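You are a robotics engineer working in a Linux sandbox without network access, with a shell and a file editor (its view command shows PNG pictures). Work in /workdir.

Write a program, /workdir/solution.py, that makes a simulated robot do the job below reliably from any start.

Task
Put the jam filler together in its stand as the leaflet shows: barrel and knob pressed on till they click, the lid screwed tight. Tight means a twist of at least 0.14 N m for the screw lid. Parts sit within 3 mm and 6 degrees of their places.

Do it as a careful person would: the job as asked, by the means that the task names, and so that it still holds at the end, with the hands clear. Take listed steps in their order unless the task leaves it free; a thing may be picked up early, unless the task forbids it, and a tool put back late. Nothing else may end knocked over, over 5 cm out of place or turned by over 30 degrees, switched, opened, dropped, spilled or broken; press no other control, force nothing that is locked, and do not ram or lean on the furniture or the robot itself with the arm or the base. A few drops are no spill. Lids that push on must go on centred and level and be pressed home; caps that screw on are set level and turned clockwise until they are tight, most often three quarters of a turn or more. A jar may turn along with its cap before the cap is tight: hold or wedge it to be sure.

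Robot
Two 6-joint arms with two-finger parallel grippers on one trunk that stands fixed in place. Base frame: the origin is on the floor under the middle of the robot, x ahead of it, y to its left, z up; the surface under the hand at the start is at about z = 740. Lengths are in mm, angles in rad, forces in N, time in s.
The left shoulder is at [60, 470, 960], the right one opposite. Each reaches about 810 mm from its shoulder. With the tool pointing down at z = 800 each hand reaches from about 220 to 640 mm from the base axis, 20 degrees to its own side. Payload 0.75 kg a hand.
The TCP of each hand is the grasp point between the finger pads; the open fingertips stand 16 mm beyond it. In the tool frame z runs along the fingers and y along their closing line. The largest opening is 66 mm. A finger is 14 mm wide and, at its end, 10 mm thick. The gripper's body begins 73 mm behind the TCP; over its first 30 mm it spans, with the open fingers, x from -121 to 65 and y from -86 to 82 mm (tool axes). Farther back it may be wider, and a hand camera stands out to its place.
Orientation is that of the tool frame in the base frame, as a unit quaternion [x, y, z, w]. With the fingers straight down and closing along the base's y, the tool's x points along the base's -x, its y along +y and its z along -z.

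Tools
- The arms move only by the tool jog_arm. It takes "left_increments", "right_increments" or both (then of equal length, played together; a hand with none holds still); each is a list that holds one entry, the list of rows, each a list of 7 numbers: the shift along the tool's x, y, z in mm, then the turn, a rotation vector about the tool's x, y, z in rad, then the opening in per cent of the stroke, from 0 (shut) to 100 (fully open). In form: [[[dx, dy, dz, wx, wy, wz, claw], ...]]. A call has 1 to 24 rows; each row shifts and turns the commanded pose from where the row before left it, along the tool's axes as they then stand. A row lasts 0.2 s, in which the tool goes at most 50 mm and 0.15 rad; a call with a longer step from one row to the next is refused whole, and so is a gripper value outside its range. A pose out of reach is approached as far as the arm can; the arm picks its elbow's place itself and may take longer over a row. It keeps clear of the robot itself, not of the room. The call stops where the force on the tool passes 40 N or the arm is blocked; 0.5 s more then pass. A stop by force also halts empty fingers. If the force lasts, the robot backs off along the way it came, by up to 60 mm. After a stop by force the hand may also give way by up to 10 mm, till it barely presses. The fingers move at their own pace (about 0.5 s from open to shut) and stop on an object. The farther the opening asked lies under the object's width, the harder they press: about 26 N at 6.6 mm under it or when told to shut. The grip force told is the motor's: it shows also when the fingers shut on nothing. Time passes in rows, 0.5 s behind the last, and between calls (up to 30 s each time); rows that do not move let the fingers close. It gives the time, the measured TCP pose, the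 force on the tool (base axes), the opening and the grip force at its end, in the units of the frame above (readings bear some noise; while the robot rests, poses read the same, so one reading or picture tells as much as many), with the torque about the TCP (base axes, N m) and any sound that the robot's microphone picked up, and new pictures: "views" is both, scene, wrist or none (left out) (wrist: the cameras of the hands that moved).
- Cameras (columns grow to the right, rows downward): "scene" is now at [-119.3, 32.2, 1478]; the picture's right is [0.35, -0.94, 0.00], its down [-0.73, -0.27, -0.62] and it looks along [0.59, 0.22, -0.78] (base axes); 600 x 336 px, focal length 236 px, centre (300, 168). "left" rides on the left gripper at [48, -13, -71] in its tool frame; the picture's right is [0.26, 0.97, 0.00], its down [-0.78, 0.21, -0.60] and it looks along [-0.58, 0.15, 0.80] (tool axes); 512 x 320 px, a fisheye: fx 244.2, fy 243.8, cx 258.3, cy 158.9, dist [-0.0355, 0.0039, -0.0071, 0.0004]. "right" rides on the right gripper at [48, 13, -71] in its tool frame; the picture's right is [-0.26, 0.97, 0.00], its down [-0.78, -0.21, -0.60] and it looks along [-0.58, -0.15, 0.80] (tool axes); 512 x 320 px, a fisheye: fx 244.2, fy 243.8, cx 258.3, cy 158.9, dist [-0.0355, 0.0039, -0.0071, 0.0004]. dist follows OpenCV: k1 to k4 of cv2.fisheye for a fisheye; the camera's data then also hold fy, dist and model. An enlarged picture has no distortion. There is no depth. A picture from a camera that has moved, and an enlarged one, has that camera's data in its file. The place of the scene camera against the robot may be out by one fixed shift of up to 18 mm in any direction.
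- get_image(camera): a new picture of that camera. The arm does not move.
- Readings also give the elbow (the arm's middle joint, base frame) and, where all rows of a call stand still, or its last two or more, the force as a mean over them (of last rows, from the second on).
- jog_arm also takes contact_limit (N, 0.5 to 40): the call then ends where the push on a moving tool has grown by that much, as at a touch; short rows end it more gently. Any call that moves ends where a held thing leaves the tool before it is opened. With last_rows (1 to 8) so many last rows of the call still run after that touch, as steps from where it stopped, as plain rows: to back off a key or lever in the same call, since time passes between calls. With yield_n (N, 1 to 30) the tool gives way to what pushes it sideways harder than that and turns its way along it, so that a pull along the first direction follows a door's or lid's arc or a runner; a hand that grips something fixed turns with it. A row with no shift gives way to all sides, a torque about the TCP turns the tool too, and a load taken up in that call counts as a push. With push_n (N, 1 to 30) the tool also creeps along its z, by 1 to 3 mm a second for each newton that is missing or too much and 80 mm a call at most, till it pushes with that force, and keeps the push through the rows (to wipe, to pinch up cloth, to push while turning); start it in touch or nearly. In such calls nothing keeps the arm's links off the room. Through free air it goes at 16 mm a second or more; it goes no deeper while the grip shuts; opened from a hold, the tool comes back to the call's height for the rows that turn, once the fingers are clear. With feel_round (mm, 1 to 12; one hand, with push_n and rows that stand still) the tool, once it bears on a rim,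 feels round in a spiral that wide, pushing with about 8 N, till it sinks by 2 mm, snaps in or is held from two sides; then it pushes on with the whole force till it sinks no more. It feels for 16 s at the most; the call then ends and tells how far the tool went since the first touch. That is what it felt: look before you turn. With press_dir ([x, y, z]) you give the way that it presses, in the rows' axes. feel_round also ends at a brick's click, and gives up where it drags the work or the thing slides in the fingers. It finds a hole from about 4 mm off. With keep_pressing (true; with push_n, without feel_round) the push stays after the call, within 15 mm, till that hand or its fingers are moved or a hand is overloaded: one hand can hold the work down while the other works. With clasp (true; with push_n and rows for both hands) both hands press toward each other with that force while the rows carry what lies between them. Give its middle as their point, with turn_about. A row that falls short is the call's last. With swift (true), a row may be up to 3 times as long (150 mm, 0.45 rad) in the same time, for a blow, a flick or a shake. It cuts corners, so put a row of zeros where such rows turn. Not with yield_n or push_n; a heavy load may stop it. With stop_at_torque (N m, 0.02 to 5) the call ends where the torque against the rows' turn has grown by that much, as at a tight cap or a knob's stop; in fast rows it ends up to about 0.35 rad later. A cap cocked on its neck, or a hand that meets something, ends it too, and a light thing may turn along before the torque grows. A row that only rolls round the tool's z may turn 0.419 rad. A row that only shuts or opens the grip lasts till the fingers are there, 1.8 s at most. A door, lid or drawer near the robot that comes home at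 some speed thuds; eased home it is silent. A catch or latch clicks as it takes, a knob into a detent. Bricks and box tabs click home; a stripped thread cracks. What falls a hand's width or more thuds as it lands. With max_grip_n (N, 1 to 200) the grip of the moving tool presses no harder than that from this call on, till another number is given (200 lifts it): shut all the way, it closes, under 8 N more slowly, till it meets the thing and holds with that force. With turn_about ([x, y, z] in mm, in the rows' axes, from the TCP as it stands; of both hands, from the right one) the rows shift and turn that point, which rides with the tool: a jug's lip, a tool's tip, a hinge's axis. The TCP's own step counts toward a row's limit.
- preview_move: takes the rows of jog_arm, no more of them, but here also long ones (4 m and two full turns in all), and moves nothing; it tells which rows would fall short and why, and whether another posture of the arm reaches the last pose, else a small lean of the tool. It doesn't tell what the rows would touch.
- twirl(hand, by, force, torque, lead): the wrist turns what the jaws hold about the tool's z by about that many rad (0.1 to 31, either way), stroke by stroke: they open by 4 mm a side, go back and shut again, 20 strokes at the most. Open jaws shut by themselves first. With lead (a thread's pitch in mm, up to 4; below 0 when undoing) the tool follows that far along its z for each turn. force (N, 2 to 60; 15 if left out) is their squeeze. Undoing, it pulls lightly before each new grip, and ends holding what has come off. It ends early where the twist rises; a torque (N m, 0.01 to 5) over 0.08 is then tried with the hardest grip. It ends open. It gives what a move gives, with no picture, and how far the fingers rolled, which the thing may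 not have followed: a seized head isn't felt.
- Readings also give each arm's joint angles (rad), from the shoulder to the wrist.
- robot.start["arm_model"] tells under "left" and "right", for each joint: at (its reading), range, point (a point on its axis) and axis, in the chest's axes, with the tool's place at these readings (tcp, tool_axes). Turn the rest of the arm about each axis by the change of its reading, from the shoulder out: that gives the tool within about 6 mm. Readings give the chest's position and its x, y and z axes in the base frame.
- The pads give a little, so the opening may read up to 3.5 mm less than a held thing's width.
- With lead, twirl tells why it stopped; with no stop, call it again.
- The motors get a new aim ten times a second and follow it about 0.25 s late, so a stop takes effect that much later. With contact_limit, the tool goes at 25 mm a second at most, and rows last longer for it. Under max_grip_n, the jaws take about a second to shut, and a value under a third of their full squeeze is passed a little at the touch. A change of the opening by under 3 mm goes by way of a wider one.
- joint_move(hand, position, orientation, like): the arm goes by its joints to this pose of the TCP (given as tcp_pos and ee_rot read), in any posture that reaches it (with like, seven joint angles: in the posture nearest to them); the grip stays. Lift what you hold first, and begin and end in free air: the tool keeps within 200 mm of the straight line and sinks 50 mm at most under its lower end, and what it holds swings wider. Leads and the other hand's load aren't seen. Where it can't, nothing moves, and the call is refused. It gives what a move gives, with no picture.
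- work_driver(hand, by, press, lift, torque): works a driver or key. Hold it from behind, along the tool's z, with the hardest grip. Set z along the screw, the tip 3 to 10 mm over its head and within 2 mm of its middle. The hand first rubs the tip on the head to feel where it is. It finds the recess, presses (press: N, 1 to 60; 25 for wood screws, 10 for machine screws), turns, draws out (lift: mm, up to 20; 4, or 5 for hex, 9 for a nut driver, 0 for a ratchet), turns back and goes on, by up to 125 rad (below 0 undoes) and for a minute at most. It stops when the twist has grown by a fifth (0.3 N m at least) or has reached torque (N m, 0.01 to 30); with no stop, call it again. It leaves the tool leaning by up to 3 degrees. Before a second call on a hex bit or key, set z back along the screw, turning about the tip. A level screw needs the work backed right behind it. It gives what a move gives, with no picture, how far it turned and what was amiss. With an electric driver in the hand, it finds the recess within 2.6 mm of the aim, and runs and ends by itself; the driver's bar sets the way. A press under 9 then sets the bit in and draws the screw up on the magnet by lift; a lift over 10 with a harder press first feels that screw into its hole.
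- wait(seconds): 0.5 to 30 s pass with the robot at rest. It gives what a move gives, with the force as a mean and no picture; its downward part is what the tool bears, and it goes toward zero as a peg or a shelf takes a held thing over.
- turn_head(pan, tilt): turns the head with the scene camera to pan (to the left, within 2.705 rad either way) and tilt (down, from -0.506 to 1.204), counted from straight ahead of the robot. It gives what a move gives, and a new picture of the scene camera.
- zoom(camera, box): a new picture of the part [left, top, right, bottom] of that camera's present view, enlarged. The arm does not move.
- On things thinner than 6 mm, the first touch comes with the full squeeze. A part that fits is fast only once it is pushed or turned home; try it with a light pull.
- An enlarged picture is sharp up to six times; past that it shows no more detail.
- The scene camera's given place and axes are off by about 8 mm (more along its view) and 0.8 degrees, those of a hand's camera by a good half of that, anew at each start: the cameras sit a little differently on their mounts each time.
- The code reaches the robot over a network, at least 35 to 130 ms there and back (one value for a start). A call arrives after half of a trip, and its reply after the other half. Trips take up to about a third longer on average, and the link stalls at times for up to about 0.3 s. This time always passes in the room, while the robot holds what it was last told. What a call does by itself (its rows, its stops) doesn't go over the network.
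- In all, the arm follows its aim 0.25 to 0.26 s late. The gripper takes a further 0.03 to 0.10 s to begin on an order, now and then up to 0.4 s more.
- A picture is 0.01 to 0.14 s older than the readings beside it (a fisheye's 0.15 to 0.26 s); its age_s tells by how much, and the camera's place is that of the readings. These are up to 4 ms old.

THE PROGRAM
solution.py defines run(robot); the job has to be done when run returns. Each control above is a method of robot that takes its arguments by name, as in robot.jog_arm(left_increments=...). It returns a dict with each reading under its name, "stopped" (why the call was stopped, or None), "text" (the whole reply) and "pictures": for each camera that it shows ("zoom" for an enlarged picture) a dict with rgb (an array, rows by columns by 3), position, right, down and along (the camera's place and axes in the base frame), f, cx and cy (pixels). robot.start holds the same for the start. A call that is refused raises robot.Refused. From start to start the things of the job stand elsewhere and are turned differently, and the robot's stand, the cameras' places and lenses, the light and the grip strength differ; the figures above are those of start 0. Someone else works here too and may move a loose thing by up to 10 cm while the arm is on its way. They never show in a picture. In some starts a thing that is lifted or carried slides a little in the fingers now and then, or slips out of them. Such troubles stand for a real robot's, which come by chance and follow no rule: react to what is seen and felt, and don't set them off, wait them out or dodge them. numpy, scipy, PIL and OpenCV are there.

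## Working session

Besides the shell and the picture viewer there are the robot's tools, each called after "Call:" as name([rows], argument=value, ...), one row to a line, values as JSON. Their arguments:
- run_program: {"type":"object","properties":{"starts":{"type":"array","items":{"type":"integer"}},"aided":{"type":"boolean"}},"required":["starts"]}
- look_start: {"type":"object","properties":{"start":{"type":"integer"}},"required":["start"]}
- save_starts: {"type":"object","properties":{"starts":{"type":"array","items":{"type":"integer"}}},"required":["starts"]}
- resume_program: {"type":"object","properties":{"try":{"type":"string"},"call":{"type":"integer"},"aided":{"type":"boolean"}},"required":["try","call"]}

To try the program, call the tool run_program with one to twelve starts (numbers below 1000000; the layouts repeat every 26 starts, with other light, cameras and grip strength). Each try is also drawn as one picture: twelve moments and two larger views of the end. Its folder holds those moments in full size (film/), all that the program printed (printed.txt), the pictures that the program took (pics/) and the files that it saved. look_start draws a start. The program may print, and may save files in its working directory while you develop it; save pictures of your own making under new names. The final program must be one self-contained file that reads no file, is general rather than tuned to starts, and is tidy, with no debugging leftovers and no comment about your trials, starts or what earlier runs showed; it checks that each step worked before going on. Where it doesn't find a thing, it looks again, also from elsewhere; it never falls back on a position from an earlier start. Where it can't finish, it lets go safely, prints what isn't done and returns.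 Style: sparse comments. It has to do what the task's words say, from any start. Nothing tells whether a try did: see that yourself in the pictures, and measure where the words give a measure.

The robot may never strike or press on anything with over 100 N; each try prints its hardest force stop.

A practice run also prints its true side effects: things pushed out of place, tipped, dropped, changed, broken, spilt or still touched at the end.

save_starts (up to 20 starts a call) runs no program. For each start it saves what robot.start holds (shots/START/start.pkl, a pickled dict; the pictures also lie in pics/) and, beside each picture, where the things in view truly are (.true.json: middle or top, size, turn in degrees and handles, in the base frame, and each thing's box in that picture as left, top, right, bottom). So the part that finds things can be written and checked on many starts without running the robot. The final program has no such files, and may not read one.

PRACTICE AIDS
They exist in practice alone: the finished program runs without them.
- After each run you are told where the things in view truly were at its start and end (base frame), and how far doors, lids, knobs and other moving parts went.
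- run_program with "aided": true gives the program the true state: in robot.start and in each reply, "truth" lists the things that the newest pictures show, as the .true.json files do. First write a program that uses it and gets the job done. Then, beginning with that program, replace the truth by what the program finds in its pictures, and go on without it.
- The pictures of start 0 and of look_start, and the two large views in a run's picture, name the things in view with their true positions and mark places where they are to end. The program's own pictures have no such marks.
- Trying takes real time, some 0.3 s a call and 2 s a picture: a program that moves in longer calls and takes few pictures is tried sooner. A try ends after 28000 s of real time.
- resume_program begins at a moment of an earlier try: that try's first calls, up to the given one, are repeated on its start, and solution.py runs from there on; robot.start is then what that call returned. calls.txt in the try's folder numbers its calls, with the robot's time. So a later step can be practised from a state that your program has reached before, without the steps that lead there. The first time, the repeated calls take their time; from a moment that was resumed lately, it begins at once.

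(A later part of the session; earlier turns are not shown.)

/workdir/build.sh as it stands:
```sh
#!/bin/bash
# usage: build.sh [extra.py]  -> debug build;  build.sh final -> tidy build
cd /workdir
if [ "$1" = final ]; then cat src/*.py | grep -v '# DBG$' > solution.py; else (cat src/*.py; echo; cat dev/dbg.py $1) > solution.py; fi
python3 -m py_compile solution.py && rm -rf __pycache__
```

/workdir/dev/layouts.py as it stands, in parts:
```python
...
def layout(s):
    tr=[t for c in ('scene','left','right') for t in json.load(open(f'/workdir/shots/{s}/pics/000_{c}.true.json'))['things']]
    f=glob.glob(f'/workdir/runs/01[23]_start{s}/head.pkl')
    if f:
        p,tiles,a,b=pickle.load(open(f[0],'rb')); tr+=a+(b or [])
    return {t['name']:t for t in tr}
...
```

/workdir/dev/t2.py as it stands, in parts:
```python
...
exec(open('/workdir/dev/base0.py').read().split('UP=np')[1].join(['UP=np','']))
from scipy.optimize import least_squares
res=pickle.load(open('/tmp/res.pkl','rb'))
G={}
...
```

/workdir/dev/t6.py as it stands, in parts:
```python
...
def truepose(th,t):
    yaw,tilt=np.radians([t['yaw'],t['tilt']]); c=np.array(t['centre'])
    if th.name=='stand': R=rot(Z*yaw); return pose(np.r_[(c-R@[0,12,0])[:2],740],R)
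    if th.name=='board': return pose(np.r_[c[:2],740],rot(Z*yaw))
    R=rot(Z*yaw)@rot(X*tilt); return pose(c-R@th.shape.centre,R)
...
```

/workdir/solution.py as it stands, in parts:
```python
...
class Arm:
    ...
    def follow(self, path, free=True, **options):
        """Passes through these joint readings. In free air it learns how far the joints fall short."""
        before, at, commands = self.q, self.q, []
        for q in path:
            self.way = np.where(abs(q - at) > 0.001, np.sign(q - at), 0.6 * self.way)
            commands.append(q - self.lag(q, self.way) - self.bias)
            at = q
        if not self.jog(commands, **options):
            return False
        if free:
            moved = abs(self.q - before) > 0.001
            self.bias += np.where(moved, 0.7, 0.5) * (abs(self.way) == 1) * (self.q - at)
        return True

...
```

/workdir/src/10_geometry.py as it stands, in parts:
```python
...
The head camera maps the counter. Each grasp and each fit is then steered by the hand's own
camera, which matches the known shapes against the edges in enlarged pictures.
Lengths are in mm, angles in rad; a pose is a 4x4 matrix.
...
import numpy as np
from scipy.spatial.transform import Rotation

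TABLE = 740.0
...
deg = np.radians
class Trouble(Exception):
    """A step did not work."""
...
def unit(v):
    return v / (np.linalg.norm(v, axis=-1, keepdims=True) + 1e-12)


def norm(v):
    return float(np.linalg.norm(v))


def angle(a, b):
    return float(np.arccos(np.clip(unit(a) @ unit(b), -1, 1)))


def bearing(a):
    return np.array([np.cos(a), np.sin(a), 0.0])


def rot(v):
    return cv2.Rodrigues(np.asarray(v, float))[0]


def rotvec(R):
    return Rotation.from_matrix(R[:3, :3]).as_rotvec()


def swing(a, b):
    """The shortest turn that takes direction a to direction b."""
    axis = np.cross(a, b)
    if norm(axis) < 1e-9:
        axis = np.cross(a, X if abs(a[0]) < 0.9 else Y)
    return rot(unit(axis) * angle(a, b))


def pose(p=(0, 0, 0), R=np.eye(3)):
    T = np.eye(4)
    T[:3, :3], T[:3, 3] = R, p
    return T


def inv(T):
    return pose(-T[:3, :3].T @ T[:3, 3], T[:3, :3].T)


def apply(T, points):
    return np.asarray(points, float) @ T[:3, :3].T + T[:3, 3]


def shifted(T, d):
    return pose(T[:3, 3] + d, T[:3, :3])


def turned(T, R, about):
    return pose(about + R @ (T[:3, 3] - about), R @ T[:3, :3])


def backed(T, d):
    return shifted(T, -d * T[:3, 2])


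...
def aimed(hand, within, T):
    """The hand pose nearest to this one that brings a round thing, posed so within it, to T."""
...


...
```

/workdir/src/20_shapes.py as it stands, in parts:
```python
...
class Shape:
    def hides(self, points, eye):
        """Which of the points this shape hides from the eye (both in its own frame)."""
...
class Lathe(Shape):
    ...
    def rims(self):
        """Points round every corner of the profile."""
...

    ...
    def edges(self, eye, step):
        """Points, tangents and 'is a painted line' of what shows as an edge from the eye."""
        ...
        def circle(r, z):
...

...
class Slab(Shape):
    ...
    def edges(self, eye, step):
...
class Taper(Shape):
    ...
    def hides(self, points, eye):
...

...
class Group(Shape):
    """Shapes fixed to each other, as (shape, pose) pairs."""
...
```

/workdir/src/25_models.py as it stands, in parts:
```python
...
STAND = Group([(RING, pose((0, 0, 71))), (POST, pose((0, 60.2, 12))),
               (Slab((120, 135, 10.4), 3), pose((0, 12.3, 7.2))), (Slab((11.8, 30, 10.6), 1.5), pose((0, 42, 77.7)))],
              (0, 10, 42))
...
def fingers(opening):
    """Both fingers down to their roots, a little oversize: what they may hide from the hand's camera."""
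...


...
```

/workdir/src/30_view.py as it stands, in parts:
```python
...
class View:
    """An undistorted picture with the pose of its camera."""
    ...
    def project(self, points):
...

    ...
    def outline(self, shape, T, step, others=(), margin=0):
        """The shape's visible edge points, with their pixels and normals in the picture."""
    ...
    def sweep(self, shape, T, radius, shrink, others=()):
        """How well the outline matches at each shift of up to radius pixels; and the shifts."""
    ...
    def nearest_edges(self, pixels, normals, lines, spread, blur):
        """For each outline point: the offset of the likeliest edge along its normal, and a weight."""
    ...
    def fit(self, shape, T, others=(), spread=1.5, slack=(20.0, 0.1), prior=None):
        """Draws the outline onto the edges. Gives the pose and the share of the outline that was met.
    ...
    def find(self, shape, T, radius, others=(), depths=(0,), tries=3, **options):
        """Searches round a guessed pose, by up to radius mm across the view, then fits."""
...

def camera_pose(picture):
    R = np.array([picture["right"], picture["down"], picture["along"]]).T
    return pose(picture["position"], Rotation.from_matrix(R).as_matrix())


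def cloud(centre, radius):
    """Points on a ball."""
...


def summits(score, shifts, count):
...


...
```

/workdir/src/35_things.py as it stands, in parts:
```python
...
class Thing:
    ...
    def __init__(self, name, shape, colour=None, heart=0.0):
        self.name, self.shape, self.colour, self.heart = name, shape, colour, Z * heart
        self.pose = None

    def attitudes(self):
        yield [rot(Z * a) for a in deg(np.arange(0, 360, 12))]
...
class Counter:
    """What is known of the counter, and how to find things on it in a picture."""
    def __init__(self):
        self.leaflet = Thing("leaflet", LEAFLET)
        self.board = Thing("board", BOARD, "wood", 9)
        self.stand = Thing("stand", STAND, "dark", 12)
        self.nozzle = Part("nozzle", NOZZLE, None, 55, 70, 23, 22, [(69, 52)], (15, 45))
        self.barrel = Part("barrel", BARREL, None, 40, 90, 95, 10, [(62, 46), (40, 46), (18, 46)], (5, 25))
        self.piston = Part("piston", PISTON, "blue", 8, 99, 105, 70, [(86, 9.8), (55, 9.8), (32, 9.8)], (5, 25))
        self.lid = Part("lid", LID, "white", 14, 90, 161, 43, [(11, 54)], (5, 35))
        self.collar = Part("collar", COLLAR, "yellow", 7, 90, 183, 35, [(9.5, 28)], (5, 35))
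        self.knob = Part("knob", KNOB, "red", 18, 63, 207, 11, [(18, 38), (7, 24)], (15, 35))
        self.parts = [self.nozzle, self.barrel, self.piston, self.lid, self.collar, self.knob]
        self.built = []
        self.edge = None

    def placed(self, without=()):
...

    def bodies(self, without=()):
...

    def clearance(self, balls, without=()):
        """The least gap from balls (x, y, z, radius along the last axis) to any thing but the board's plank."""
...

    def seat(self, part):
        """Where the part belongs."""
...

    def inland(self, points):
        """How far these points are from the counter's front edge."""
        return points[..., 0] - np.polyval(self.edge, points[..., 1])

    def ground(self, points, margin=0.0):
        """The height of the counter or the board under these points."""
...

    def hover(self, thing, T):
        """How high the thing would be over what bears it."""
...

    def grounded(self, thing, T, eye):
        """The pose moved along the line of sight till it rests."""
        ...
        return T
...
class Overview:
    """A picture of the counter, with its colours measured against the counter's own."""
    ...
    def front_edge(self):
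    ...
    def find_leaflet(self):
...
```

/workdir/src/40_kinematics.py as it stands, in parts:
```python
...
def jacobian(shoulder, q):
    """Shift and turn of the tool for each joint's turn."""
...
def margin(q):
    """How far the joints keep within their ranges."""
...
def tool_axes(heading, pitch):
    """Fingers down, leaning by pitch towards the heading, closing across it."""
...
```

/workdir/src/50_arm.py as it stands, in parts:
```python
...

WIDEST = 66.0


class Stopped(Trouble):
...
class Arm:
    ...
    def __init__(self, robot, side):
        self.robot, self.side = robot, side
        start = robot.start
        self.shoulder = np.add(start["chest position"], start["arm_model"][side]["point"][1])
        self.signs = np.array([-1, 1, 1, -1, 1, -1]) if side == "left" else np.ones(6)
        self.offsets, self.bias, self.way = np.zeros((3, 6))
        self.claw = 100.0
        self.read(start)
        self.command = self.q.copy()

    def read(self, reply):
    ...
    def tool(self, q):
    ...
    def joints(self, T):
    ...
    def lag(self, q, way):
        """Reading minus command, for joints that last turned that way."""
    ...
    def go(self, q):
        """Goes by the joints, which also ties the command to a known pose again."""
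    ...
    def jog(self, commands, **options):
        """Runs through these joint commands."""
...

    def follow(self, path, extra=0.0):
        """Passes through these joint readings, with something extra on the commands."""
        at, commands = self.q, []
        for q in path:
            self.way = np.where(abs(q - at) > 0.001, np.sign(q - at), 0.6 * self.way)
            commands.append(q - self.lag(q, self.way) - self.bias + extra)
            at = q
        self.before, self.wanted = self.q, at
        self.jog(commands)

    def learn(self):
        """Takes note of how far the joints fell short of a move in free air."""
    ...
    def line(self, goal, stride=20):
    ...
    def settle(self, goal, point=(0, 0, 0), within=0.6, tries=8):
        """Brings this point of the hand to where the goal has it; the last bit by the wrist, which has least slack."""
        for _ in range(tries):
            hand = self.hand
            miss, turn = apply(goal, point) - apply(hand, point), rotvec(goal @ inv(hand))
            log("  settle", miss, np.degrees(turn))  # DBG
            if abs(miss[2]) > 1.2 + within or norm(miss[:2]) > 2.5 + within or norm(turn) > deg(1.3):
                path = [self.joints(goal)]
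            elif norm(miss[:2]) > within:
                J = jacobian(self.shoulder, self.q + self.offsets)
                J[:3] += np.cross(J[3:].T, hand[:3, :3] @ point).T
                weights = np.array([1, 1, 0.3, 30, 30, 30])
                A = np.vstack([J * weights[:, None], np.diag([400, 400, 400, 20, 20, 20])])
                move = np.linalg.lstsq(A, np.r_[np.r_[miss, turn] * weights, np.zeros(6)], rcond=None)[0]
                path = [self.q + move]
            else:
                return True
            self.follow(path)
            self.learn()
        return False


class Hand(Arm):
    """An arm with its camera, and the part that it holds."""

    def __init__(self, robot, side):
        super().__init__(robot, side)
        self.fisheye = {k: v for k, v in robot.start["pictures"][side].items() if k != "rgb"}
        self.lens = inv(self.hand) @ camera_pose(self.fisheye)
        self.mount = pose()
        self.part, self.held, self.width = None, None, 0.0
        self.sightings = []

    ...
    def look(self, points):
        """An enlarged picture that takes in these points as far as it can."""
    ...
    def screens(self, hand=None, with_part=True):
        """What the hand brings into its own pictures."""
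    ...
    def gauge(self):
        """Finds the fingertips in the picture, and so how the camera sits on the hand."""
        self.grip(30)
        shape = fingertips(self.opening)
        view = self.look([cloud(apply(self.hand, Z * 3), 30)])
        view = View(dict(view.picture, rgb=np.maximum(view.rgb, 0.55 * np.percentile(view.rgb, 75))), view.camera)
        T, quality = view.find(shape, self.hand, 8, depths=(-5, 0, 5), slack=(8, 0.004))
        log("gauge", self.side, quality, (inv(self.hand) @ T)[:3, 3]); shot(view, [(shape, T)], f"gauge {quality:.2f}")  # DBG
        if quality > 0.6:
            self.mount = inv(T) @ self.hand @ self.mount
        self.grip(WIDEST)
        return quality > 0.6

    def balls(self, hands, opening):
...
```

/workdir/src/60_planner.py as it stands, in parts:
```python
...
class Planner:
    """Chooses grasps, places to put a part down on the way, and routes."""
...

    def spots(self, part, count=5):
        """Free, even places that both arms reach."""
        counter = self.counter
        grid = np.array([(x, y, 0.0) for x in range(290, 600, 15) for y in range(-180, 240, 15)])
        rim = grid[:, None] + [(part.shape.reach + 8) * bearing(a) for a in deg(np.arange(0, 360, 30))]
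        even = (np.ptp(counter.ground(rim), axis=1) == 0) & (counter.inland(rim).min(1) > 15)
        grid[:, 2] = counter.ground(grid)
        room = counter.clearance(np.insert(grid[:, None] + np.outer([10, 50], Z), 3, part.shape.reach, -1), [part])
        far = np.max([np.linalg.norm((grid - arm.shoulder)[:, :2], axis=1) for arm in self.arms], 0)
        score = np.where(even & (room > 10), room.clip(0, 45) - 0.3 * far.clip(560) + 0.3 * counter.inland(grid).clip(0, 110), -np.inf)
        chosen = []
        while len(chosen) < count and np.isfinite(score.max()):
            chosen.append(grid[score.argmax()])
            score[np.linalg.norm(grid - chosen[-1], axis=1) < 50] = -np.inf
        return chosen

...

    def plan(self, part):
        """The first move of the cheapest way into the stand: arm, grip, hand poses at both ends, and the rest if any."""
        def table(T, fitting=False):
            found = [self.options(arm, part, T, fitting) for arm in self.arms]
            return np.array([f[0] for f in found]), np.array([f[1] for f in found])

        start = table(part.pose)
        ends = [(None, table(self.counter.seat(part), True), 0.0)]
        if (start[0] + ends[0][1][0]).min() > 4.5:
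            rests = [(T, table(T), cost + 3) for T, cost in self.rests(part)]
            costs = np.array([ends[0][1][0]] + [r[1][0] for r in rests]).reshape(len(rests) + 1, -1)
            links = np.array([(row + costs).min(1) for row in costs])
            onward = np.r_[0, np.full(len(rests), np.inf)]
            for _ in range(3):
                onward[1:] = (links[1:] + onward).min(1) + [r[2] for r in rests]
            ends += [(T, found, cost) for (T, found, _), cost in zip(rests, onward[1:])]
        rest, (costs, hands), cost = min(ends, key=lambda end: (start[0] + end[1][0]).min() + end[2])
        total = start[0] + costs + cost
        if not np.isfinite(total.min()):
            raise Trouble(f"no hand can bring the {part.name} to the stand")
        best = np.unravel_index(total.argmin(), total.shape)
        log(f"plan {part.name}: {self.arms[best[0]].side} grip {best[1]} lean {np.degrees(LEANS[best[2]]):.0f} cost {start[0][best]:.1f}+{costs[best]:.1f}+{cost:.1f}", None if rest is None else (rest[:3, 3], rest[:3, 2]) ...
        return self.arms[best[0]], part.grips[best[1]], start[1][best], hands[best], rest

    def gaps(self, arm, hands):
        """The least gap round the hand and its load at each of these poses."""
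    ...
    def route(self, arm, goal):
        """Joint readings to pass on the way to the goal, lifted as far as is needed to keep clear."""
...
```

```bash
cd /workdir && sed -i "s/return pose(np.r_\[c\[:2\],740\],rot(Z\*yaw))/return pose(np.r_[c[:2],740],rot(Z*(yaw+np.pi\/2)))/" dev/t6.py && export OMP_NUM_THREADS=1; (python3 dev/t6.py $(seq 0 12) > /tmp/a.txt 2>&1 &); python3 dev/t6.py $(seq 13 25) > /tmp/b.txt 2>&1; sleep 15; cat /tmp/a.txt /tmp/b.txt | sed 's/([0-2]\.[0-9]+[0-2]\.[0-9])//g'
```

```text
 0 no:L40(0.9+4.6)  ba:L60>R10  pi:R20  li:L10>R20  co:L60~L50(3.0+3.3)>R10  kn:R20   7s
 1 no:L40(0.8+4.2)  ba:L10>R10  pi:L0>R20  li:L0>R20  co:L0>R20  kn:L20>R20   14s
 2 no:L20(0.1+3.0)  ba:L30>L20  pi:L10  li:L10  co:R30  kn:L20   3s
 3 no:L40(0.9+4.6)  ba:R20  pi:L10>R10  li:R30  co:L0>R20  kn:L20>R20   7s
 4 no:FAIL ba:FAIL pi:FAIL li:R30  co:L10>R20  kn:R30   5s
 5 no:L50~R40(1.6+3.7)  ba:L10>R10  pi:L20>R10  li:L0>R20  co:R30  kn:R30   10s
 6 no:R30(0.5+3.1)  ba:L40>R20  pi:R50>R20  li:L10>R10  co:L10>R10  kn:R20   5s
 7 no:L30(0.5+3.5)  ba:L110~L60>R20  pi:R10  li:R30  co:L0>R20  kn:L20>R20   7s
 8 no:L40~R40(1.5+3.7)  ba:L10>R10  pi:L120(3.1+2.5)~L70(2.1+3.0)>R10  li:L10>R10  co:R10  kn:R20   10s
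 9 no:L-20~R40(1.5+3.7)  ba:L20>R10  pi:L20>R10  li:R30  co:R30  kn:R20   7s
10 no:R40(2.3+3.7)  ba:R20  pi:R20  li:L0>R20  co:L0>R20  kn:L10>R20   6s
11 no:L40(1.2+4.3)  ba:L30>R20  pi:R20  li:R30  co:R10  kn:R30   3s
13 no:L40(1.6+4.7)~R40(5.2+3.7)  ba:L20>R20  pi:R10  li:R30  co:L20>R10  kn:L30>R20   10s
14 no:R40(1.1+3.7)  ba:L10>R10  pi:L20>R10  li:L10>R20  co:L20>R10  kn:R30   10s
15 no:L20(0.3+3.0)  ba:L10  pi:R20  li:L10  co:L10  kn:L20   0s
16 no:L-30~R40(1.5+3.7)  ba:L20>R10  pi:L10>R20  li:L10>R20  co:R30  kn:R30   7s
17 no:L50~R40(1.8+3.7)  ba:L20>R10  pi:L10>R20  li:L10>R20  co:L10>R20  kn:L10>R20   11s
18 no:L-30~R40(1.4+3.7)  ba:L10>R10  pi:L10>R10  li:L20>R10  co:R30  kn:R20   9s
19 no:L40(1.6+4.6)  ba:R10  pi:L10>R10  li:L0>R20  co:L10>R20  kn:R30(4.0+0.3)   5s
20 no:L-30~R40(1.4+3.7)  ba:L10>R10  pi:L20>R10  li:R30  co:L10>R10  kn:R20   9s
21 no:L50~R40(1.6+3.7)  ba:L20>R10  pi:R20  li:R20  co:R20  kn:L10>R20   7s
22 no:R30(0.8+3.0)  ba:L110~R60>R10  pi:L70>R20  li:L0>R20  co:L20>R20  kn:R30   11s
23 no:R30(0.7+3.2)  ba:L10>R10  pi:L20>R10  li:L0>R20  co:L10>R20  kn:L0>R20   10s
24 no:L40(0.9+5.2)  ba:L10>R10  pi:R20  li:R30  co:L10>R20  kn:R20   5s
25 no:L-30~R40(1.5+3.6)  ba:L20>R10  pi:FAIL li:L20>R20  co:L10>R20  kn:R30   7s
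```

```bash
cd /workdir && python3 - <<'EOF'
p='src/60_planner.py'; s=open(p).read()
a=s.index('    def spots('); b=s.index('    def plan(')
s=s[:a]+'''    def spots(self, part, R, count):
        """Free, even places within both arms' reach where the part could rest turned so."""
        counter = self.counter
        grid = np.array([(x, y, TABLE) for x in range(290, 600, 12) for y in range(-180, 240, 12)])
        body = (part.rims[::4] - part.shape.centre) @ R.T
        body[:, 2] -= body[:, 2].min()
        points = grid[:, None] + body
        grid[:, 2] = counter.ground(points, 10).max(1)
        even = (counter.ground(points, -10).min(1) == grid[:, 2]) & (counter.inland(points).min(1) > 20)
        grid = grid[even]
        room = counter.clearance(np.insert(grid[:, None] + body, 3, 0, -1), [part])
        far = np.max([np.linalg.norm((grid - arm.shoulder)[:, :2], axis=1) for arm in self.arms], 0)
        score = np.where(room > 10, room.clip(0, 55) - 0.3 * far.clip(570) + 0.3 * counter.inland(grid).clip(0, 110), -np.inf)
        for _ in range(count):
            if np.isfinite(score).any():
                spot = grid[score.argmax()]
                score[np.linalg.norm(grid - spot, axis=1) < 45] = -np.inf
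                T = pose(spot - R @ part.shape.centre, R)
                yield shifted(T, -Z * counter.hover(part, T)), 0.02 * max(0, 45 - room[(grid == spot).all(1)][0])

    def rests(self, part):
        """Poses in which the part could be put down, each with a cost."""
        upright = [] if part is self.counter.nozzle else list(self.spots(part, np.eye(3), 10))
        return upright + [(T, cost + (2 if part.shape.height > 30 else 8)) for a in deg(np.arange(0, 360, 20))
                          for T, cost in self.spots(part, rot(bearing(a) * part.lying), 3)]

'''+s[b:]
open(p,'w').write(s)
EOF
export OMP_NUM_THREADS=1; (python3 dev/t6.py 0 4 7 8 12 > /tmp/a.txt 2>&1 &); python3 dev/t6.py 13 22 25 21 > /tmp/b.txt 2>&1; sleep 15; cat /tmp/a.txt /tmp/b.txt | sed 's/([0-2]\.[0-9]+[0-2]\.[0-9])//g'
```

```text
 0 no:L40(0.9+4.6)  ba:L60>R10  pi:R20  li:L20>R20  co:L70~L-40(2.7+3.9)>R30  kn:R20   12s
 4 no:L50~R40(1.6+3.7)  ba:L20>R10  pi:L-110~L70>R10  li:R30  co:L20>R20  kn:R30   18s
 7 no:L30(0.5+3.5)  ba:L110~L70>R10  pi:R10  li:R30  co:L0>R20  kn:L20>R20   18s
 8 no:L40~R40(1.5+3.7)  ba:L0>R10  pi:L120(3.1+0.8)~R70>R10  li:L10>R10  co:R10  kn:R20   22s
13 no:L30(0.5+5.6)~R30(4.2+3.3)  ba:L10>R10  pi:R10  li:R30  co:L20>R10  kn:L30>R20   17s
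22 no:R30(0.8+3.0)  ba:L110~R70>R10  pi:L70>R20  li:L0>R20  co:L20>R20  kn:R30   20s
25 no:L40~R40(1.8+3.6)  ba:L10>R10  pi:L10>R20  li:L20>R20  co:L10>R20  kn:R30   19s
21 no:L40~R40(1.5+3.7)  ba:L10>R10  pi:R20  li:R20  co:R20  kn:L10>R20   14s
```

```bash
cd /workdir && python3 - <<'EOF'
p='src/35_things.py'; s=open(p).read()
s=s.replace('[(11, 54)], (5, 35))','[(11, 54), (15, 54)], (5, 35))').replace('[(9.5, 28)], (5, 35))','[(9.5, 28), (12.5, 28)], (5, 35))')
s=s.replace('''    def inland(self, points):''','''    def assembly(self):
        """The stand with what is built so far, as one shape."""
        top = max([85] + [part.seat + part.shape.height for part in self.built])
        return Group([(STAND, pose())] + [(part.shape, pose(Z * part.seat)) for part in self.built], Z * (top - 35)), top

    def set_stand(self, T):
        """Takes the stand, and what is in it, to be there and level."""
        self.stand.pose = pose((*apply(T, self.assembly()[0].centre)[:2], TABLE), rot(Z * np.arctan2(T[1, 0], T[0, 0])))
        for part in self.built:
            part.pose = self.seat(part)

    def inland(self, points):''',1)
open(p,'w').write(s)

p='src/50_arm.py'; s=open(p).read()
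s=s.replace('''class Hand(Arm):''','''    def lower(self, goal, way, beyond):
        """Goes along the way towards the goal in short steps till it touches. Gives how far short it ends."""
        def short():
            return (goal[:3, 3] - self.hand[:3, 3]) @ way

        aim, free = short(), None
        while aim > -beyond:
            aim -= 2 if aim < 10 or free is None else 3
            self.follow([self.joints(shifted(goal, -way * aim))])
            log(f"  lower {aim:.1f} {short():.1f}", (self.hand - goal)[:2, 3], self.force, self.reply.get("sounds", ""))  # DBG
            free = min(self.force[2], 3) if free is None else max(free, min(self.force[2], 3))
            if self.force[2] > max(free, 0) + 4.5:
                break
            self.learn()
        return short()

    def press(self, goal, force):
        """Bears down with about that force, the hand staying over the goal."""
        hand = self.hand
        q = self.joints(pose((*goal[:2, 3], hand[2, 3]), goal[:3, :3]))
        give = -jacobian(self.shoulder, q + self.offsets)[2] * force / STIFFNESS
        self.way = np.sign(q + give - self.q)
        self.jog([q + give - self.lag(q, self.way) - self.bias])
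        log(f"  press {force} {(self.hand - goal)[2, 3]:.1f}", (self.hand - goal)[:2, 3], self.force, self.reply.get("sounds", ""))  # DBG


class Hand(Arm):''').replace('''        return False


    def lower''','''        return False

    def lower''')
s=s.replace('WIDEST = 66.0\n','WIDEST = 66.0\nSTIFFNESS = np.array([150e3, 230e3, 230e3, 100e3, 150e3, 50e3])\n')
s=s.replace('''    def follow(self, path, extra=0.0):
        """Passes through these joint readings, with something extra on the commands."""''','''    def follow(self, path):
        """Passes through these joint readings."""''').replace(' - self.bias + extra)',' - self.bias)')
s=s.replace('''            log("  settle", miss, np.degrees(turn))  # DBG
''','''            log("  settle", miss, np.degrees(turn), level=2)  # DBG
''')
open(p,'w').write(s)
EOF
cat > src/70_workplace.py <<'EOF'


# ---------------------------------------------------------------- moving about and looking

class Workplace:
    """Both arms, the head camera and what they know of the counter."""

    def __init__(self, robot):
        self.robot = robot
        self.arms = [Hand(robot, "right"), Hand(robot, "left")]
        self.counter = Counter()
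        self.planner = Planner(self.counter, self.arms)
        self.head = pose()
        self.scene = None

    def travel(self, arm, goal):
        for q in self.planner.route(arm, goal):
            arm.go(q)
            self.feel_load(arm)

    def feel_load(self, arm):
        if arm.part and arm.opening < arm.width - 6:
            raise Trouble(f"the {arm.part.name} has left the fingers")

    def park(self, arm):
        side = np.sign(arm.shoulder[1])
        goal = pose((290, 540 * side, 1080), tool_axes(0.3 * side, 0))
        if norm((arm.hand - goal)[:3, 3]) > 60:
            if self.counter.board.pose is None:
                arm.go(arm.joints(goal))
            else:
                self.travel(arm, goal)

    def head_view(self, points, columns=1, rows=1):
        """The head's picture of these points, pieced together from enlarged tiles."""
        if self.scene is None:
            self.scene = View(self.robot.turn_head(pan=0.05, tilt=0.88)["pictures"]["scene"])
        pixels = self.scene.project(apply(inv(self.head), points))
        grid, tile = np.array([columns, rows]), np.array([25, 14])
        tile *= int(np.clip(np.ceil((np.ptp(pixels, axis=0) / (grid * tile)).max()), 4, 24 // columns))
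        corner = np.clip((pixels.min(0) + pixels.max(0) - grid * tile) / 2, 0, self.scene.size - grid * tile).astype(int)
        tiles = [[self.robot.zoom(camera="scene", box=np.r_[corner + tile * (i, j), corner + tile * (i + 1, j + 1)].tolist())
                  ["pictures"]["zoom"] for i in range(columns)] for j in range(rows)]
        rgb = np.vstack([np.hstack([t["rgb"] for t in row]) for row in tiles])
        return View(dict(tiles[0][0], rgb=rgb), self.head @ camera_pose(tiles[0][0]))

    def survey(self):
        """Finds all loose things anew with the head camera."""
        counter = self.counter
        for arm in self.arms:
            self.park(arm)
        view = self.head_view([(x, y, z) for x, z in ((230, TABLE), (720, 850)) for y in (-380, 570)], 3, 2)
        overview = Overview(view, counter)
        if counter.edge is None:
            counter.edge = overview.front_edge()
            counter.leaflet.pose = overview.find_leaflet()[0]
        loose = [p for p in (counter.knob, counter.collar, counter.piston, counter.lid, counter.nozzle, counter.barrel)
                 if p not in counter.built]
        for part in counter.parts:
            part.pose = None
        for thing in (counter.board, counter.stand):
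            T, quality = overview.find(thing)
            log("survey", thing.name, f"{quality:.2f}", None if T is None else T[:3, 3])  # DBG
            if quality < 0.3:
                raise Trouble(f"the {thing.name} is not to be seen")
            thing.pose = counter.grounded(thing, T, view.eye)
            thing.glimpse = apply(inv(self.head), [view.eye, apply(T, thing.shape.centre)])
        counter.set_stand(counter.stand.pose)
        for part in loose:
            T, quality = overview.find(part)
            if quality > 0.45:
                part.pose = counter.grounded(part, T, view.eye)
            log("survey", part.name, f"{quality:.2f}", None if part.pose is None else (apply(part.pose, part.shape.centre), round(np.degrees(part.tilt))))  # DBG
        shot(view, counter.bodies(), "survey")  # DBG

    def vantages(self, arm, thing, distance):
        """Hand poses, turned in different ways, whose camera sees the thing from that distance."""
        centre = apply(thing.pose, thing.shape.centre)
        heading = np.arctan2(*(centre - arm.shoulder)[1::-1])
        camera = arm.lens[:3, 3] + distance * np.array([-0.34, 0, 0.94])
        for turn, pitch, roll in deg([(0, 12, 0), (30, 28, -45), (-30, 28, 45), (0, 38, 0), (0, 20, 70), (0, 20, -70), (0, 25, 0)]):
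            R = tool_axes(heading + turn, pitch) @ rot(Z * roll)
            T = pose(centre - R @ camera, R)
            if margin(arm.joints(T)) > 0.05 and self.planner.room(arm, T, WIDEST) > 45:
                yield T

    def calibrate(self, arm, thing, distance):
        """Finds the arm's joint offsets by looking at a thing that lies level."""
        for _ in range(3):
            arm.sightings = []
            for T in list(self.vantages(arm, thing, distance))[:5]:
                self.travel(arm, T)
                if not arm.gauged:
                    arm.gauge()
                known = len(arm.sightings) > 0
                view = arm.look([cloud(apply(thing.pose, thing.shape.centre), 0.8 * thing.shape.reach + (10 if known else 35))])
                seen, quality = view.search(thing.shape, thing.pose, 30 if known else 60, deg(3 if known else 6),
                                            arm.screens() + self.counter.bodies([thing, self.counter.board, self.counter.leaflet]) * known)
                log("calibrate", arm.side, f"{quality:.2f}", (seen - thing.pose)[:3, 3], np.degrees(rotvec(seen @ inv(thing.pose))))  # DBG
                shot(view, [(thing.shape, seen)], f"calibrate {quality:.2f}", arm.screens(), (thing.pose, arm.q, arm.offsets, arm.mount))  # DBG
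                if quality > 0.5:
                    arm.sightings.append((thing, arm.q, inv(arm.hand) @ seen))
                    self.adjust()
                    if len(arm.sightings) == 3:
                        return
                elif not known:
                    break
            self.survey()
        raise Trouble(f"the {arm.side} hand's camera cannot make out the {thing.name}")

    def adjust(self):
        """Fits the joint offsets and the head camera's pose to all sightings of stand and board."""
        counter = self.counter
        marks = [counter.stand, counter.board]
        eye = counter.stand.glimpse[0]

        def unpack(x):
            poses = {t: pose((*p[:2], TABLE), rot(Z * p[2])) for t, p in zip(marks, x[18:].reshape(2, 3))}
            return x[:12].reshape(2, 6), shifted(turned(pose(), rot(x[15:18]), eye), x[12:15]), poses

        def misfit(x):
            offsets, head, poses = unpack(x)
            out = [(offsets / deg([1, 1, 1, 3, 3, 3])).ravel(), x[12:15] / 12, x[15:18] / deg(0.6), (x - start)[20::3] / deg(1.5)]
            for thing in marks:
                origin, point = apply(head, thing.glimpse)
                out.append(np.cross(apply(poses[thing], thing.shape.centre) - point, unit(point - origin)) / 3)
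            for arm, offset in zip(self.arms, offsets):
                for thing, q, within in arm.sightings:
                    error = inv(poses[thing]) @ arm.tool(q + offset) @ within
                    out += [(apply(error, thing.shape.centre) - thing.shape.centre) / 2, rotvec(error) / deg(0.4)]
            return np.concatenate(out)

        start = np.r_[np.zeros(18), np.ravel([(*t.pose[:2, 3], np.arctan2(t.pose[1, 0], t.pose[0, 0])) for t in marks])]
        result = least_squares(misfit, start, x_scale="jac", loss="soft_l1", f_scale=2)
        offsets, head, poses = unpack(result.x)
        for arm, offset in zip(self.arms, offsets):
            arm.offsets = offset
        change, self.head = head @ inv(self.head), head
        for thing in counter.placed():
            thing.pose = poses[thing] if thing in marks else counter.grounded(thing, change @ thing.pose, apply(head, eye))
        log("adjust", np.degrees(offsets).ravel(), result.x[12:15], np.degrees(result.x[15:18]), f"cost {result.cost:.1f}")  # DBG
EOF
cat > src/80_job.py <<'EOF'


# ---------------------------------------------------------------- the job

class Replan(Trouble):
    """A part was found again, but not as expected."""


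class Job(Workplace):
    def sight(self, arm, part, radius):
        """The loose part's pose as the hand's camera has it."""
        view = arm.look([cloud(apply(part.pose, part.shape.centre), 0.9 * part.shape.reach + 0.7 * radius)])
        others = arm.screens() + self.counter.bodies([part, self.counter.leaflet])
        T, quality = view.find(part.shape, part.pose, radius, others, depths=(-radius / 2, 0, radius / 2), slack=(radius, 0.15))
        log(f"sight {part.name} {quality:.2f}", apply(T, part.shape.centre) - apply(part.pose, part.shape.centre), f"tilt {np.degrees(angle(T[:3, 2], Z)):.1f} hover {self.counter.hover(part, T):.1f}")  # DBG
        shot(view, [(part.shape, T)], f"sight {quality:.2f}", others, (part.pose, arm.hand, arm.opening))  # DBG
        if quality < 0.45:
            raise Trouble(f"the {part.name} is not where it was")
        if angle(T[:3, 2], Z) < deg(4):
            T = turned(T, swing(T[:3, 2], Z), apply(T, part.shape.centre))
        return T

    def pick(self, arm, part, grip, hand):
        within = inv(hand) @ part.pose
        arm.grip(spread(grip[1]))
        self.travel(arm, backed(hand, STANDOFF))
        for radius, short in ((25, 8), (8, 0)):
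            before, part.pose = part.pose, self.sight(arm, part, radius)
            if angle(before[:3, 2], part.pose[:3, 2]) > deg(12):
                raise Replan(f"the {part.name} lies otherwise than it seemed")
            hand = aimed(hand, within, part.pose)
            arm.line(backed(hand, short))
            arm.settle(backed(hand, short), Z * PINCH, within=1.0 if short == 0 else 2.0, tries=4)
        arm.grip(0)
        arm.part, arm.width, arm.held = part, grip[1], within
        log(f"gripped {arm.opening}", (inv(arm.hand) @ part.pose - within)[:3, 3])  # DBG
        arm.line(shifted(arm.hand, Z * 35))
        self.feel_load(arm)

    def see_load(self, arm, view, radius):
        """Finds how the part sits in the fingers."""
        hand = arm.hand
        T, quality = view.find(arm.part.shape, hand @ arm.held, radius, arm.screens(with_part=False), slack=(radius / 2, 0.15))
        log(f"load {quality:.2f}", (inv(hand) @ T - arm.held)[:3, 3], np.degrees(rotvec(inv(hand) @ T @ inv(arm.held))))  # DBG
        shot(view, [(arm.part.shape, T)], f"load {quality:.2f}", arm.screens(with_part=False), (hand @ arm.held, hand, arm.opening))  # DBG
        if quality < 0.4:
            raise Trouble(f"the {arm.part.name} cannot be made out in the fingers")
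        arm.held = inv(hand) @ T

    def load_points(self, arm):
        return apply(arm.hand @ arm.held, arm.part.rims)

    def release(self, arm):
        arm.part.pose, arm.part = arm.hand @ arm.held, None
        arm.grip(spread(arm.width))
        arm.line(backed(arm.hand, STANDOFF))

    def put_down(self, arm, rest, hand):
        self.travel(arm, shifted(hand, Z * 35))
        self.see_load(arm, arm.look([self.load_points(arm)]), 12)
        hand = aimed(hand, arm.held, rest)
        arm.line(shifted(hand, Z * 10))
        arm.lower(hand, -Z, 8)
        self.release(arm)

    def see_assembly(self, arm, view, T, radius):
        shape = self.counter.assembly()[0]
        seen, quality = view.find(shape, T, radius, arm.screens(), depths=(-radius / 3, 0, radius / 3), slack=(radius, 0.02))
        log(f"assembly {quality:.2f}", apply(seen, shape.centre) - apply(T, shape.centre), f"tilt {np.degrees(angle(seen[:3, 2], Z)):.1f}")  # DBG
        shot(view, [(shape, seen)], f"assembly {quality:.2f}", arm.screens(), (T, arm.hand, arm.opening))  # DBG
        if quality < 0.4:
            raise Trouble("the stand is not where it was")
        return seen

    def outlook(self, arm, over):
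        """A hand pose near this one from which the camera sees the assembly well past the load."""
        (shape, _), T = self.counter.assembly(), self.counter.stand.pose
        ahead = unit(over[:3, 2] * (1, 1, 0))
        scores = []
        for shift in (-back * ahead + side * np.cross(Z, ahead) + up * Z for back in (0, 35, 70) for side in (0, -40, 40) for up in (0, 30)):
            hand = shifted(over, shift)
            if margin(arm.joints(hand)) > 0.03 and self.planner.gaps(arm, hand[None])[0] > 10:
                eye = apply(hand @ arm.mount, arm.lens[:3, 3])
                points = apply(T, shape.edges(apply(inv(T), eye), 6)[0])
                points = points[(abs(arm.pixels(points, hand) - (256, 160)) < (245, 150)).all(1)]
                for other, at in arm.screens(hand) + [(shape, T)]:
                    points = points[~other.hides(apply(inv(at), points), apply(inv(at), eye))]
                scores.append((len(points) * np.exp(-norm(shift) / 150), hand))
        return max(scores, key=lambda s: s[0], default=(0, over))[1]

    def fit_in(self, arm, hand):
        counter, part = self.counter, arm.part
        shape, top = counter.assembly()
        clear = top - part.seat
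        self.travel(arm, self.outlook(arm, shifted(hand, Z * (clear + 22))))
        self.see_load(arm, arm.look([self.load_points(arm)]), 12)
        T = counter.stand.pose
        T = self.see_assembly(arm, arm.look([cloud(apply(T, shape.centre), 85)]), T, 25)
        counter.set_stand(T)
        hand = aimed(hand, arm.held, T @ pose(Z * part.seat))
        arm.line(shifted(hand, Z * (clear + 15)))
        mouth = Z * (clear - part.entry)
        for _ in range(4):
            hand = aimed(hand, arm.held, T @ pose(Z * part.seat))
            near = shifted(hand, T[:3, 2] * (part.entry + 6))
            arm.settle(near, apply(arm.held, mouth))
            view = arm.look([self.load_points(arm), cloud(apply(T, Z * (top - 25)), 45)])
            self.see_load(arm, view, 4)
            T = self.see_assembly(arm, view, T, 5)
            miss = apply(inv(T) @ arm.hand @ arm.held, mouth)
            log("miss", miss - Z * (top + 6))  # DBG
            if norm(miss[:2]) < 1.0:
                break
        hand = aimed(hand, arm.held, T @ pose(Z * part.seat))
        short = arm.lower(hand, -T[:3, 2], 5)
        checkpoint(self, part.name + "_lowered", hand=hand, arm=arm.side)  # DBG
        if part in (counter.barrel, counter.knob):
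            for force in (5, 10, 15, 20, 25):
                arm.press(hand, force)
                log(arm.reply["text"][-150:], [k for k in arm.reply if "left" not in k and "right" not in k])  # DBG
                if "click" in arm.reply["text"]:
                    break
            arm.press(hand, 0)
        self.release(arm)
        counter.built.append(part)
        counter.set_stand(T)

    def bring(self, part):
        """Brings the part into the stand, putting it down on the way where another grasp is needed."""
        while part not in self.counter.built:
            arm, grip, start, end, rest = self.planner.plan(part)
            for other in self.arms:
                if other is not arm:
                    self.park(other)
            try:
                self.pick(arm, part, grip, start)
            except Replan:
                continue
            if rest is None:
                self.fit_in(arm, end)
            else:
                self.put_down(arm, rest, end)
            checkpoint(self, part.name)  # DBG

    def prepare(self):
        self.survey()
        right, left = self.arms
        self.calibrate(right, self.counter.stand, 260)
        self.park(right)
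        self.calibrate(left, self.counter.board, 330)
        checkpoint(self, "calibrated")  # DBG
EOF
python3 - <<'EOF'
p='/workdir/src/10_geometry.py'; s=open(p).read()
s=s.replace('from scipy.spatial','from scipy.optimize import least_squares\nfrom scipy.spatial'); open(p,'w').write(s)
p='/workdir/src/50_arm.py'; s=open(p).read()
s=s.replace('''        self.mount = pose()
''','''        self.mount, self.gauged = pose(), False
''').replace('''            self.mount = inv(T) @ self.hand @ self.mount
        self.grip(WIDEST)
        return quality > 0.6
''','''            self.mount, self.gauged = inv(T) @ self.hand @ self.mount, True
        self.grip(WIDEST)
''')
open(p,'w').write(s)
p='/workdir/src/35_things.py'; s=open(p).read()
s=s.replace('''        self.pose = None

    def attitudes''','''        self.pose, self.glimpse = None, None

    def attitudes''',1); open(p,'w').write(s)
p='/workdir/src/30_view.py'; s=open(p).read()
s=s.replace('''

def camera_pose(''','''
    def search(self, shape, T, radius, turn, others=()):
        """Like find, for a large thing whose turn in the picture is uncertain as well."""
        centre = apply(T, shape.centre)
        scale, sight = self.scale(centre), centre - self.eye
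        peaks = []
        for roll in np.arange(-turn, turn + 0.01, deg(3)):
            for stretch in (0.95, 1.0, 1.05):
                at = shifted(turned(T, rot(Z * roll), centre), (stretch - 1) * sight)
                score, shifts = self.sweep(shape, at, radius * scale, max(2, round(3 * scale)), others)
                for value, shift in summits(score, shifts, 2):
                    ray = self.ray(self.project(centre) + shift)
                    peaks.append((value, turned(at, swing(sight, ray), self.eye)))
        fits = []
        for _, at in sorted(peaks, key=lambda peak: -peak[0])[:5]:
            for spread in (6, 2):
                at, quality = self.fit(shape, at, others, spread, (20, 0.08))
            fits.append((at, quality))
        return max(fits, key=lambda f: f[1])


def camera_pose(''',1); open(p,'w').write(s)
EOF
cat > dev/dbg.py <<'EOF'
import pickle, os, time, sys, traceback, glob
from PIL import Image
np.set_printoptions(precision=1, suppress=True, linewidth=200)
LOG=open('log.txt','a'); SHOTS=[0]; CALLS=[0]; KEEP=True
def log(*a,level=1):
    print('#'*(level-1),*a,file=LOG,flush=True)
def shot(v,items,text,others=(),extra=None):
    SHOTS[0]+=1; n=SHOTS[0]
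    im=v.rgb.astype(np.uint8).copy()
    for s,T in items:
        P,px,nn,l=v.outline(s,T,max(1.3,s.reach/35),others)
        if len(P)==0: continue
        o,w=v.nearest_edges(px,nn,l,1.4,1.0)
        for p,ww in zip(px,w): cv2.circle(im,tuple(np.round(p*16).astype(int)),16,(0,255,0) if ww>0.3 else (255,0,255),-1,cv2.LINE_AA,4)
    if im.shape[1]==512: im=np.ascontiguousarray(im)
    cv2.putText(im,f'{n} {text}',(3,22),0,0.8,(255,255,0),2,cv2.LINE_AA)
    Image.fromarray(im).save(f's{n:03d}.jpg',quality=88)
    if KEEP: pickle.dump((v.picture,v.camera,extra,text),open(f's{n:03d}.pkl','wb'))
    log(f'   [s{n}]',level=2)
class Counting:
    def __init__(s,robot): s._r=robot
    def __getattr__(s,k):
        f=getattr(s._r,k)
        if k in('start','Refused'): return f
        def g(**a):
            CALLS[0]+=1
            return f(**a)
        return g
def dump(o):
    d={}
    for k,v in vars(o).items():
        if k in('robot','reply','shape','rims','planner','arms','counter','scene','parts','sightings') or isinstance(v,Thing): continue
        d[k]=[t.name for t in v] if k=='built' else v
    if isinstance(o,Hand): d['part']=o.part.name if o.part else None
    return d
def checkpoint(job,name,**extra):
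    c=job.counter
    state=dict(job=dump(job),arms=[dump(a) for a in job.arms],counter=dump(c),things={t.name:(t.pose,t.glimpse) for t in [c.leaflet,c.board,c.stand]+c.parts},extra=extra,calls=CALLS[0],start={k:v for k,v in job.robot.start.items()} if 'arm_model' in job.robot.start else START[0])
    pickle.dump(state,open(f'cp{CALLS[0]:03d}_{name}.pkl','wb')); log('checkpoint',name,CALLS[0])
START=[None]
def restore(robot,f):
    from types import SimpleNamespace
    st=pickle.load(open(glob.glob('/workdir/runs/'+f)[0],'rb')); START[0]=st['start']; CALLS[0]=st['calls']
    job=Job(SimpleNamespace(start=st['start'])); c=job.counter; job.robot=robot
    vars(job).update(st['job']); vars(c).update(st['counter']); c.built=[getattr(c,n) for n in c.built]
    for n,(T,g) in st['things'].items(): getattr(c,n).pose,getattr(c,n).glimpse=T,g
    for a,d in zip(job.arms,st['arms']):
        vars(a).update(d); a.robot=robot; a.part=getattr(c,a.part) if a.part else None; a.read(robot.start)
    return job,st['extra']
EOF
cat > /tmp/x.py <<'EOF'
def run(robot):
    job=Job(Counting(robot))
    try:
        job.prepare()
        for part in job.counter.parts[:4]: job.bring(part)
    except Exception: log(traceback.format_exc())
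EOF
./build.sh /tmp/x.py
```

```text
(no output)
```

Call:
run_program(starts=[10,23])

```text
start 10: the program ran to its end; ended at 266 s after 236 calls; force stops 0; side effects: fill lid is still touched; picture: runs/017_start10/film.png
truly, at the start (base frame, mm): filler stand middle [495.0, -201.0, 782.0], turned 97.0 degrees; long nozzle middle [312.0, 196.0, 781.0], turned -64.0 degrees; piston middle [496.0, -22.0, 796.0], turned 100.0 degrees; stop collar middle [474.0, 347.0, 746.0], turned -50.0 degrees; barrel middle [310.0, 90.0, 780.0], turned 156.0 degrees; screw lid middle [473.0, 182.0, 760.0], turned -107.0 degrees; knob middle [569.0, 187.0, 751.0], turned 129.0 degrees; drying board middle [440.0, 150.0, 777.0], turned -90.0 degrees; filler leaflet middle [741.0, 31.0, 873.0], turned -84.0 degrees
truly, at the end (base frame, mm): filler stand middle [495.0, -201.0, 782.0], turned 97.0 degrees; long nozzle middle [508.0, -198.0, 804.0], turned -156.0 degrees; piston middle [509.0, -198.0, 901.0], turned 86.0 degrees; stop collar middle [474.0, 347.0, 746.0], turned -50.0 degrees; barrel middle [508.0, -199.0, 875.0], turned 126.0 degrees; screw lid middle [508.0, -198.0, 960.0], turned 79.0 degrees; knob middle [569.0, 187.0, 751.0], turned 129.0 degrees; filler leaflet middle [741.0, 31.0, 873.0], turned -84.0 degrees; drying board middle [441.0, 151.0, 777.0], turned -90.0 degrees

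start 23: the program ran to its end; ended at 349 s after 300 calls; force stops 0; side effects: none; picture: runs/017_start23/film.png
truly, at the start (base frame, mm): filler stand middle [375.0, -180.0, 782.0], turned -81.0 degrees; long nozzle middle [554.0, -24.0, 781.0], turned 4.0 degrees; piston middle [597.0, 175.0, 796.0], turned -141.0 degrees; stop collar middle [293.0, 330.0, 746.0], turned -174.0 degrees; barrel middle [465.0, 119.0, 789.0], turned -155.0 degrees; screw lid middle [389.0, 312.0, 760.0], turned 126.0 degrees; knob middle [476.0, 197.0, 760.0], turned -3.0 degrees; drying board middle [440.0, 200.0, 777.0], turned -90.0 degrees; filler leaflet middle [768.0, 87.0, 873.0], turned -91.0 degrees
truly, at the end (base frame, mm): filler stand middle [375.0, -180.0, 782.0], turned -81.0 degrees; long nozzle middle [364.0, -182.0, 804.0], turned 77.0 degrees; piston middle [363.0, -183.0, 902.0], turned 165.0 degrees; stop collar middle [293.0, 330.0, 746.0], turned -174.0 degrees; barrel middle [364.0, -182.0, 875.0], turned 165.0 degrees; screw lid middle [363.0, -182.0, 920.0], turned 88.0 degrees; knob middle [476.0, 197.0, 760.0], turned -3.0 degrees
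```

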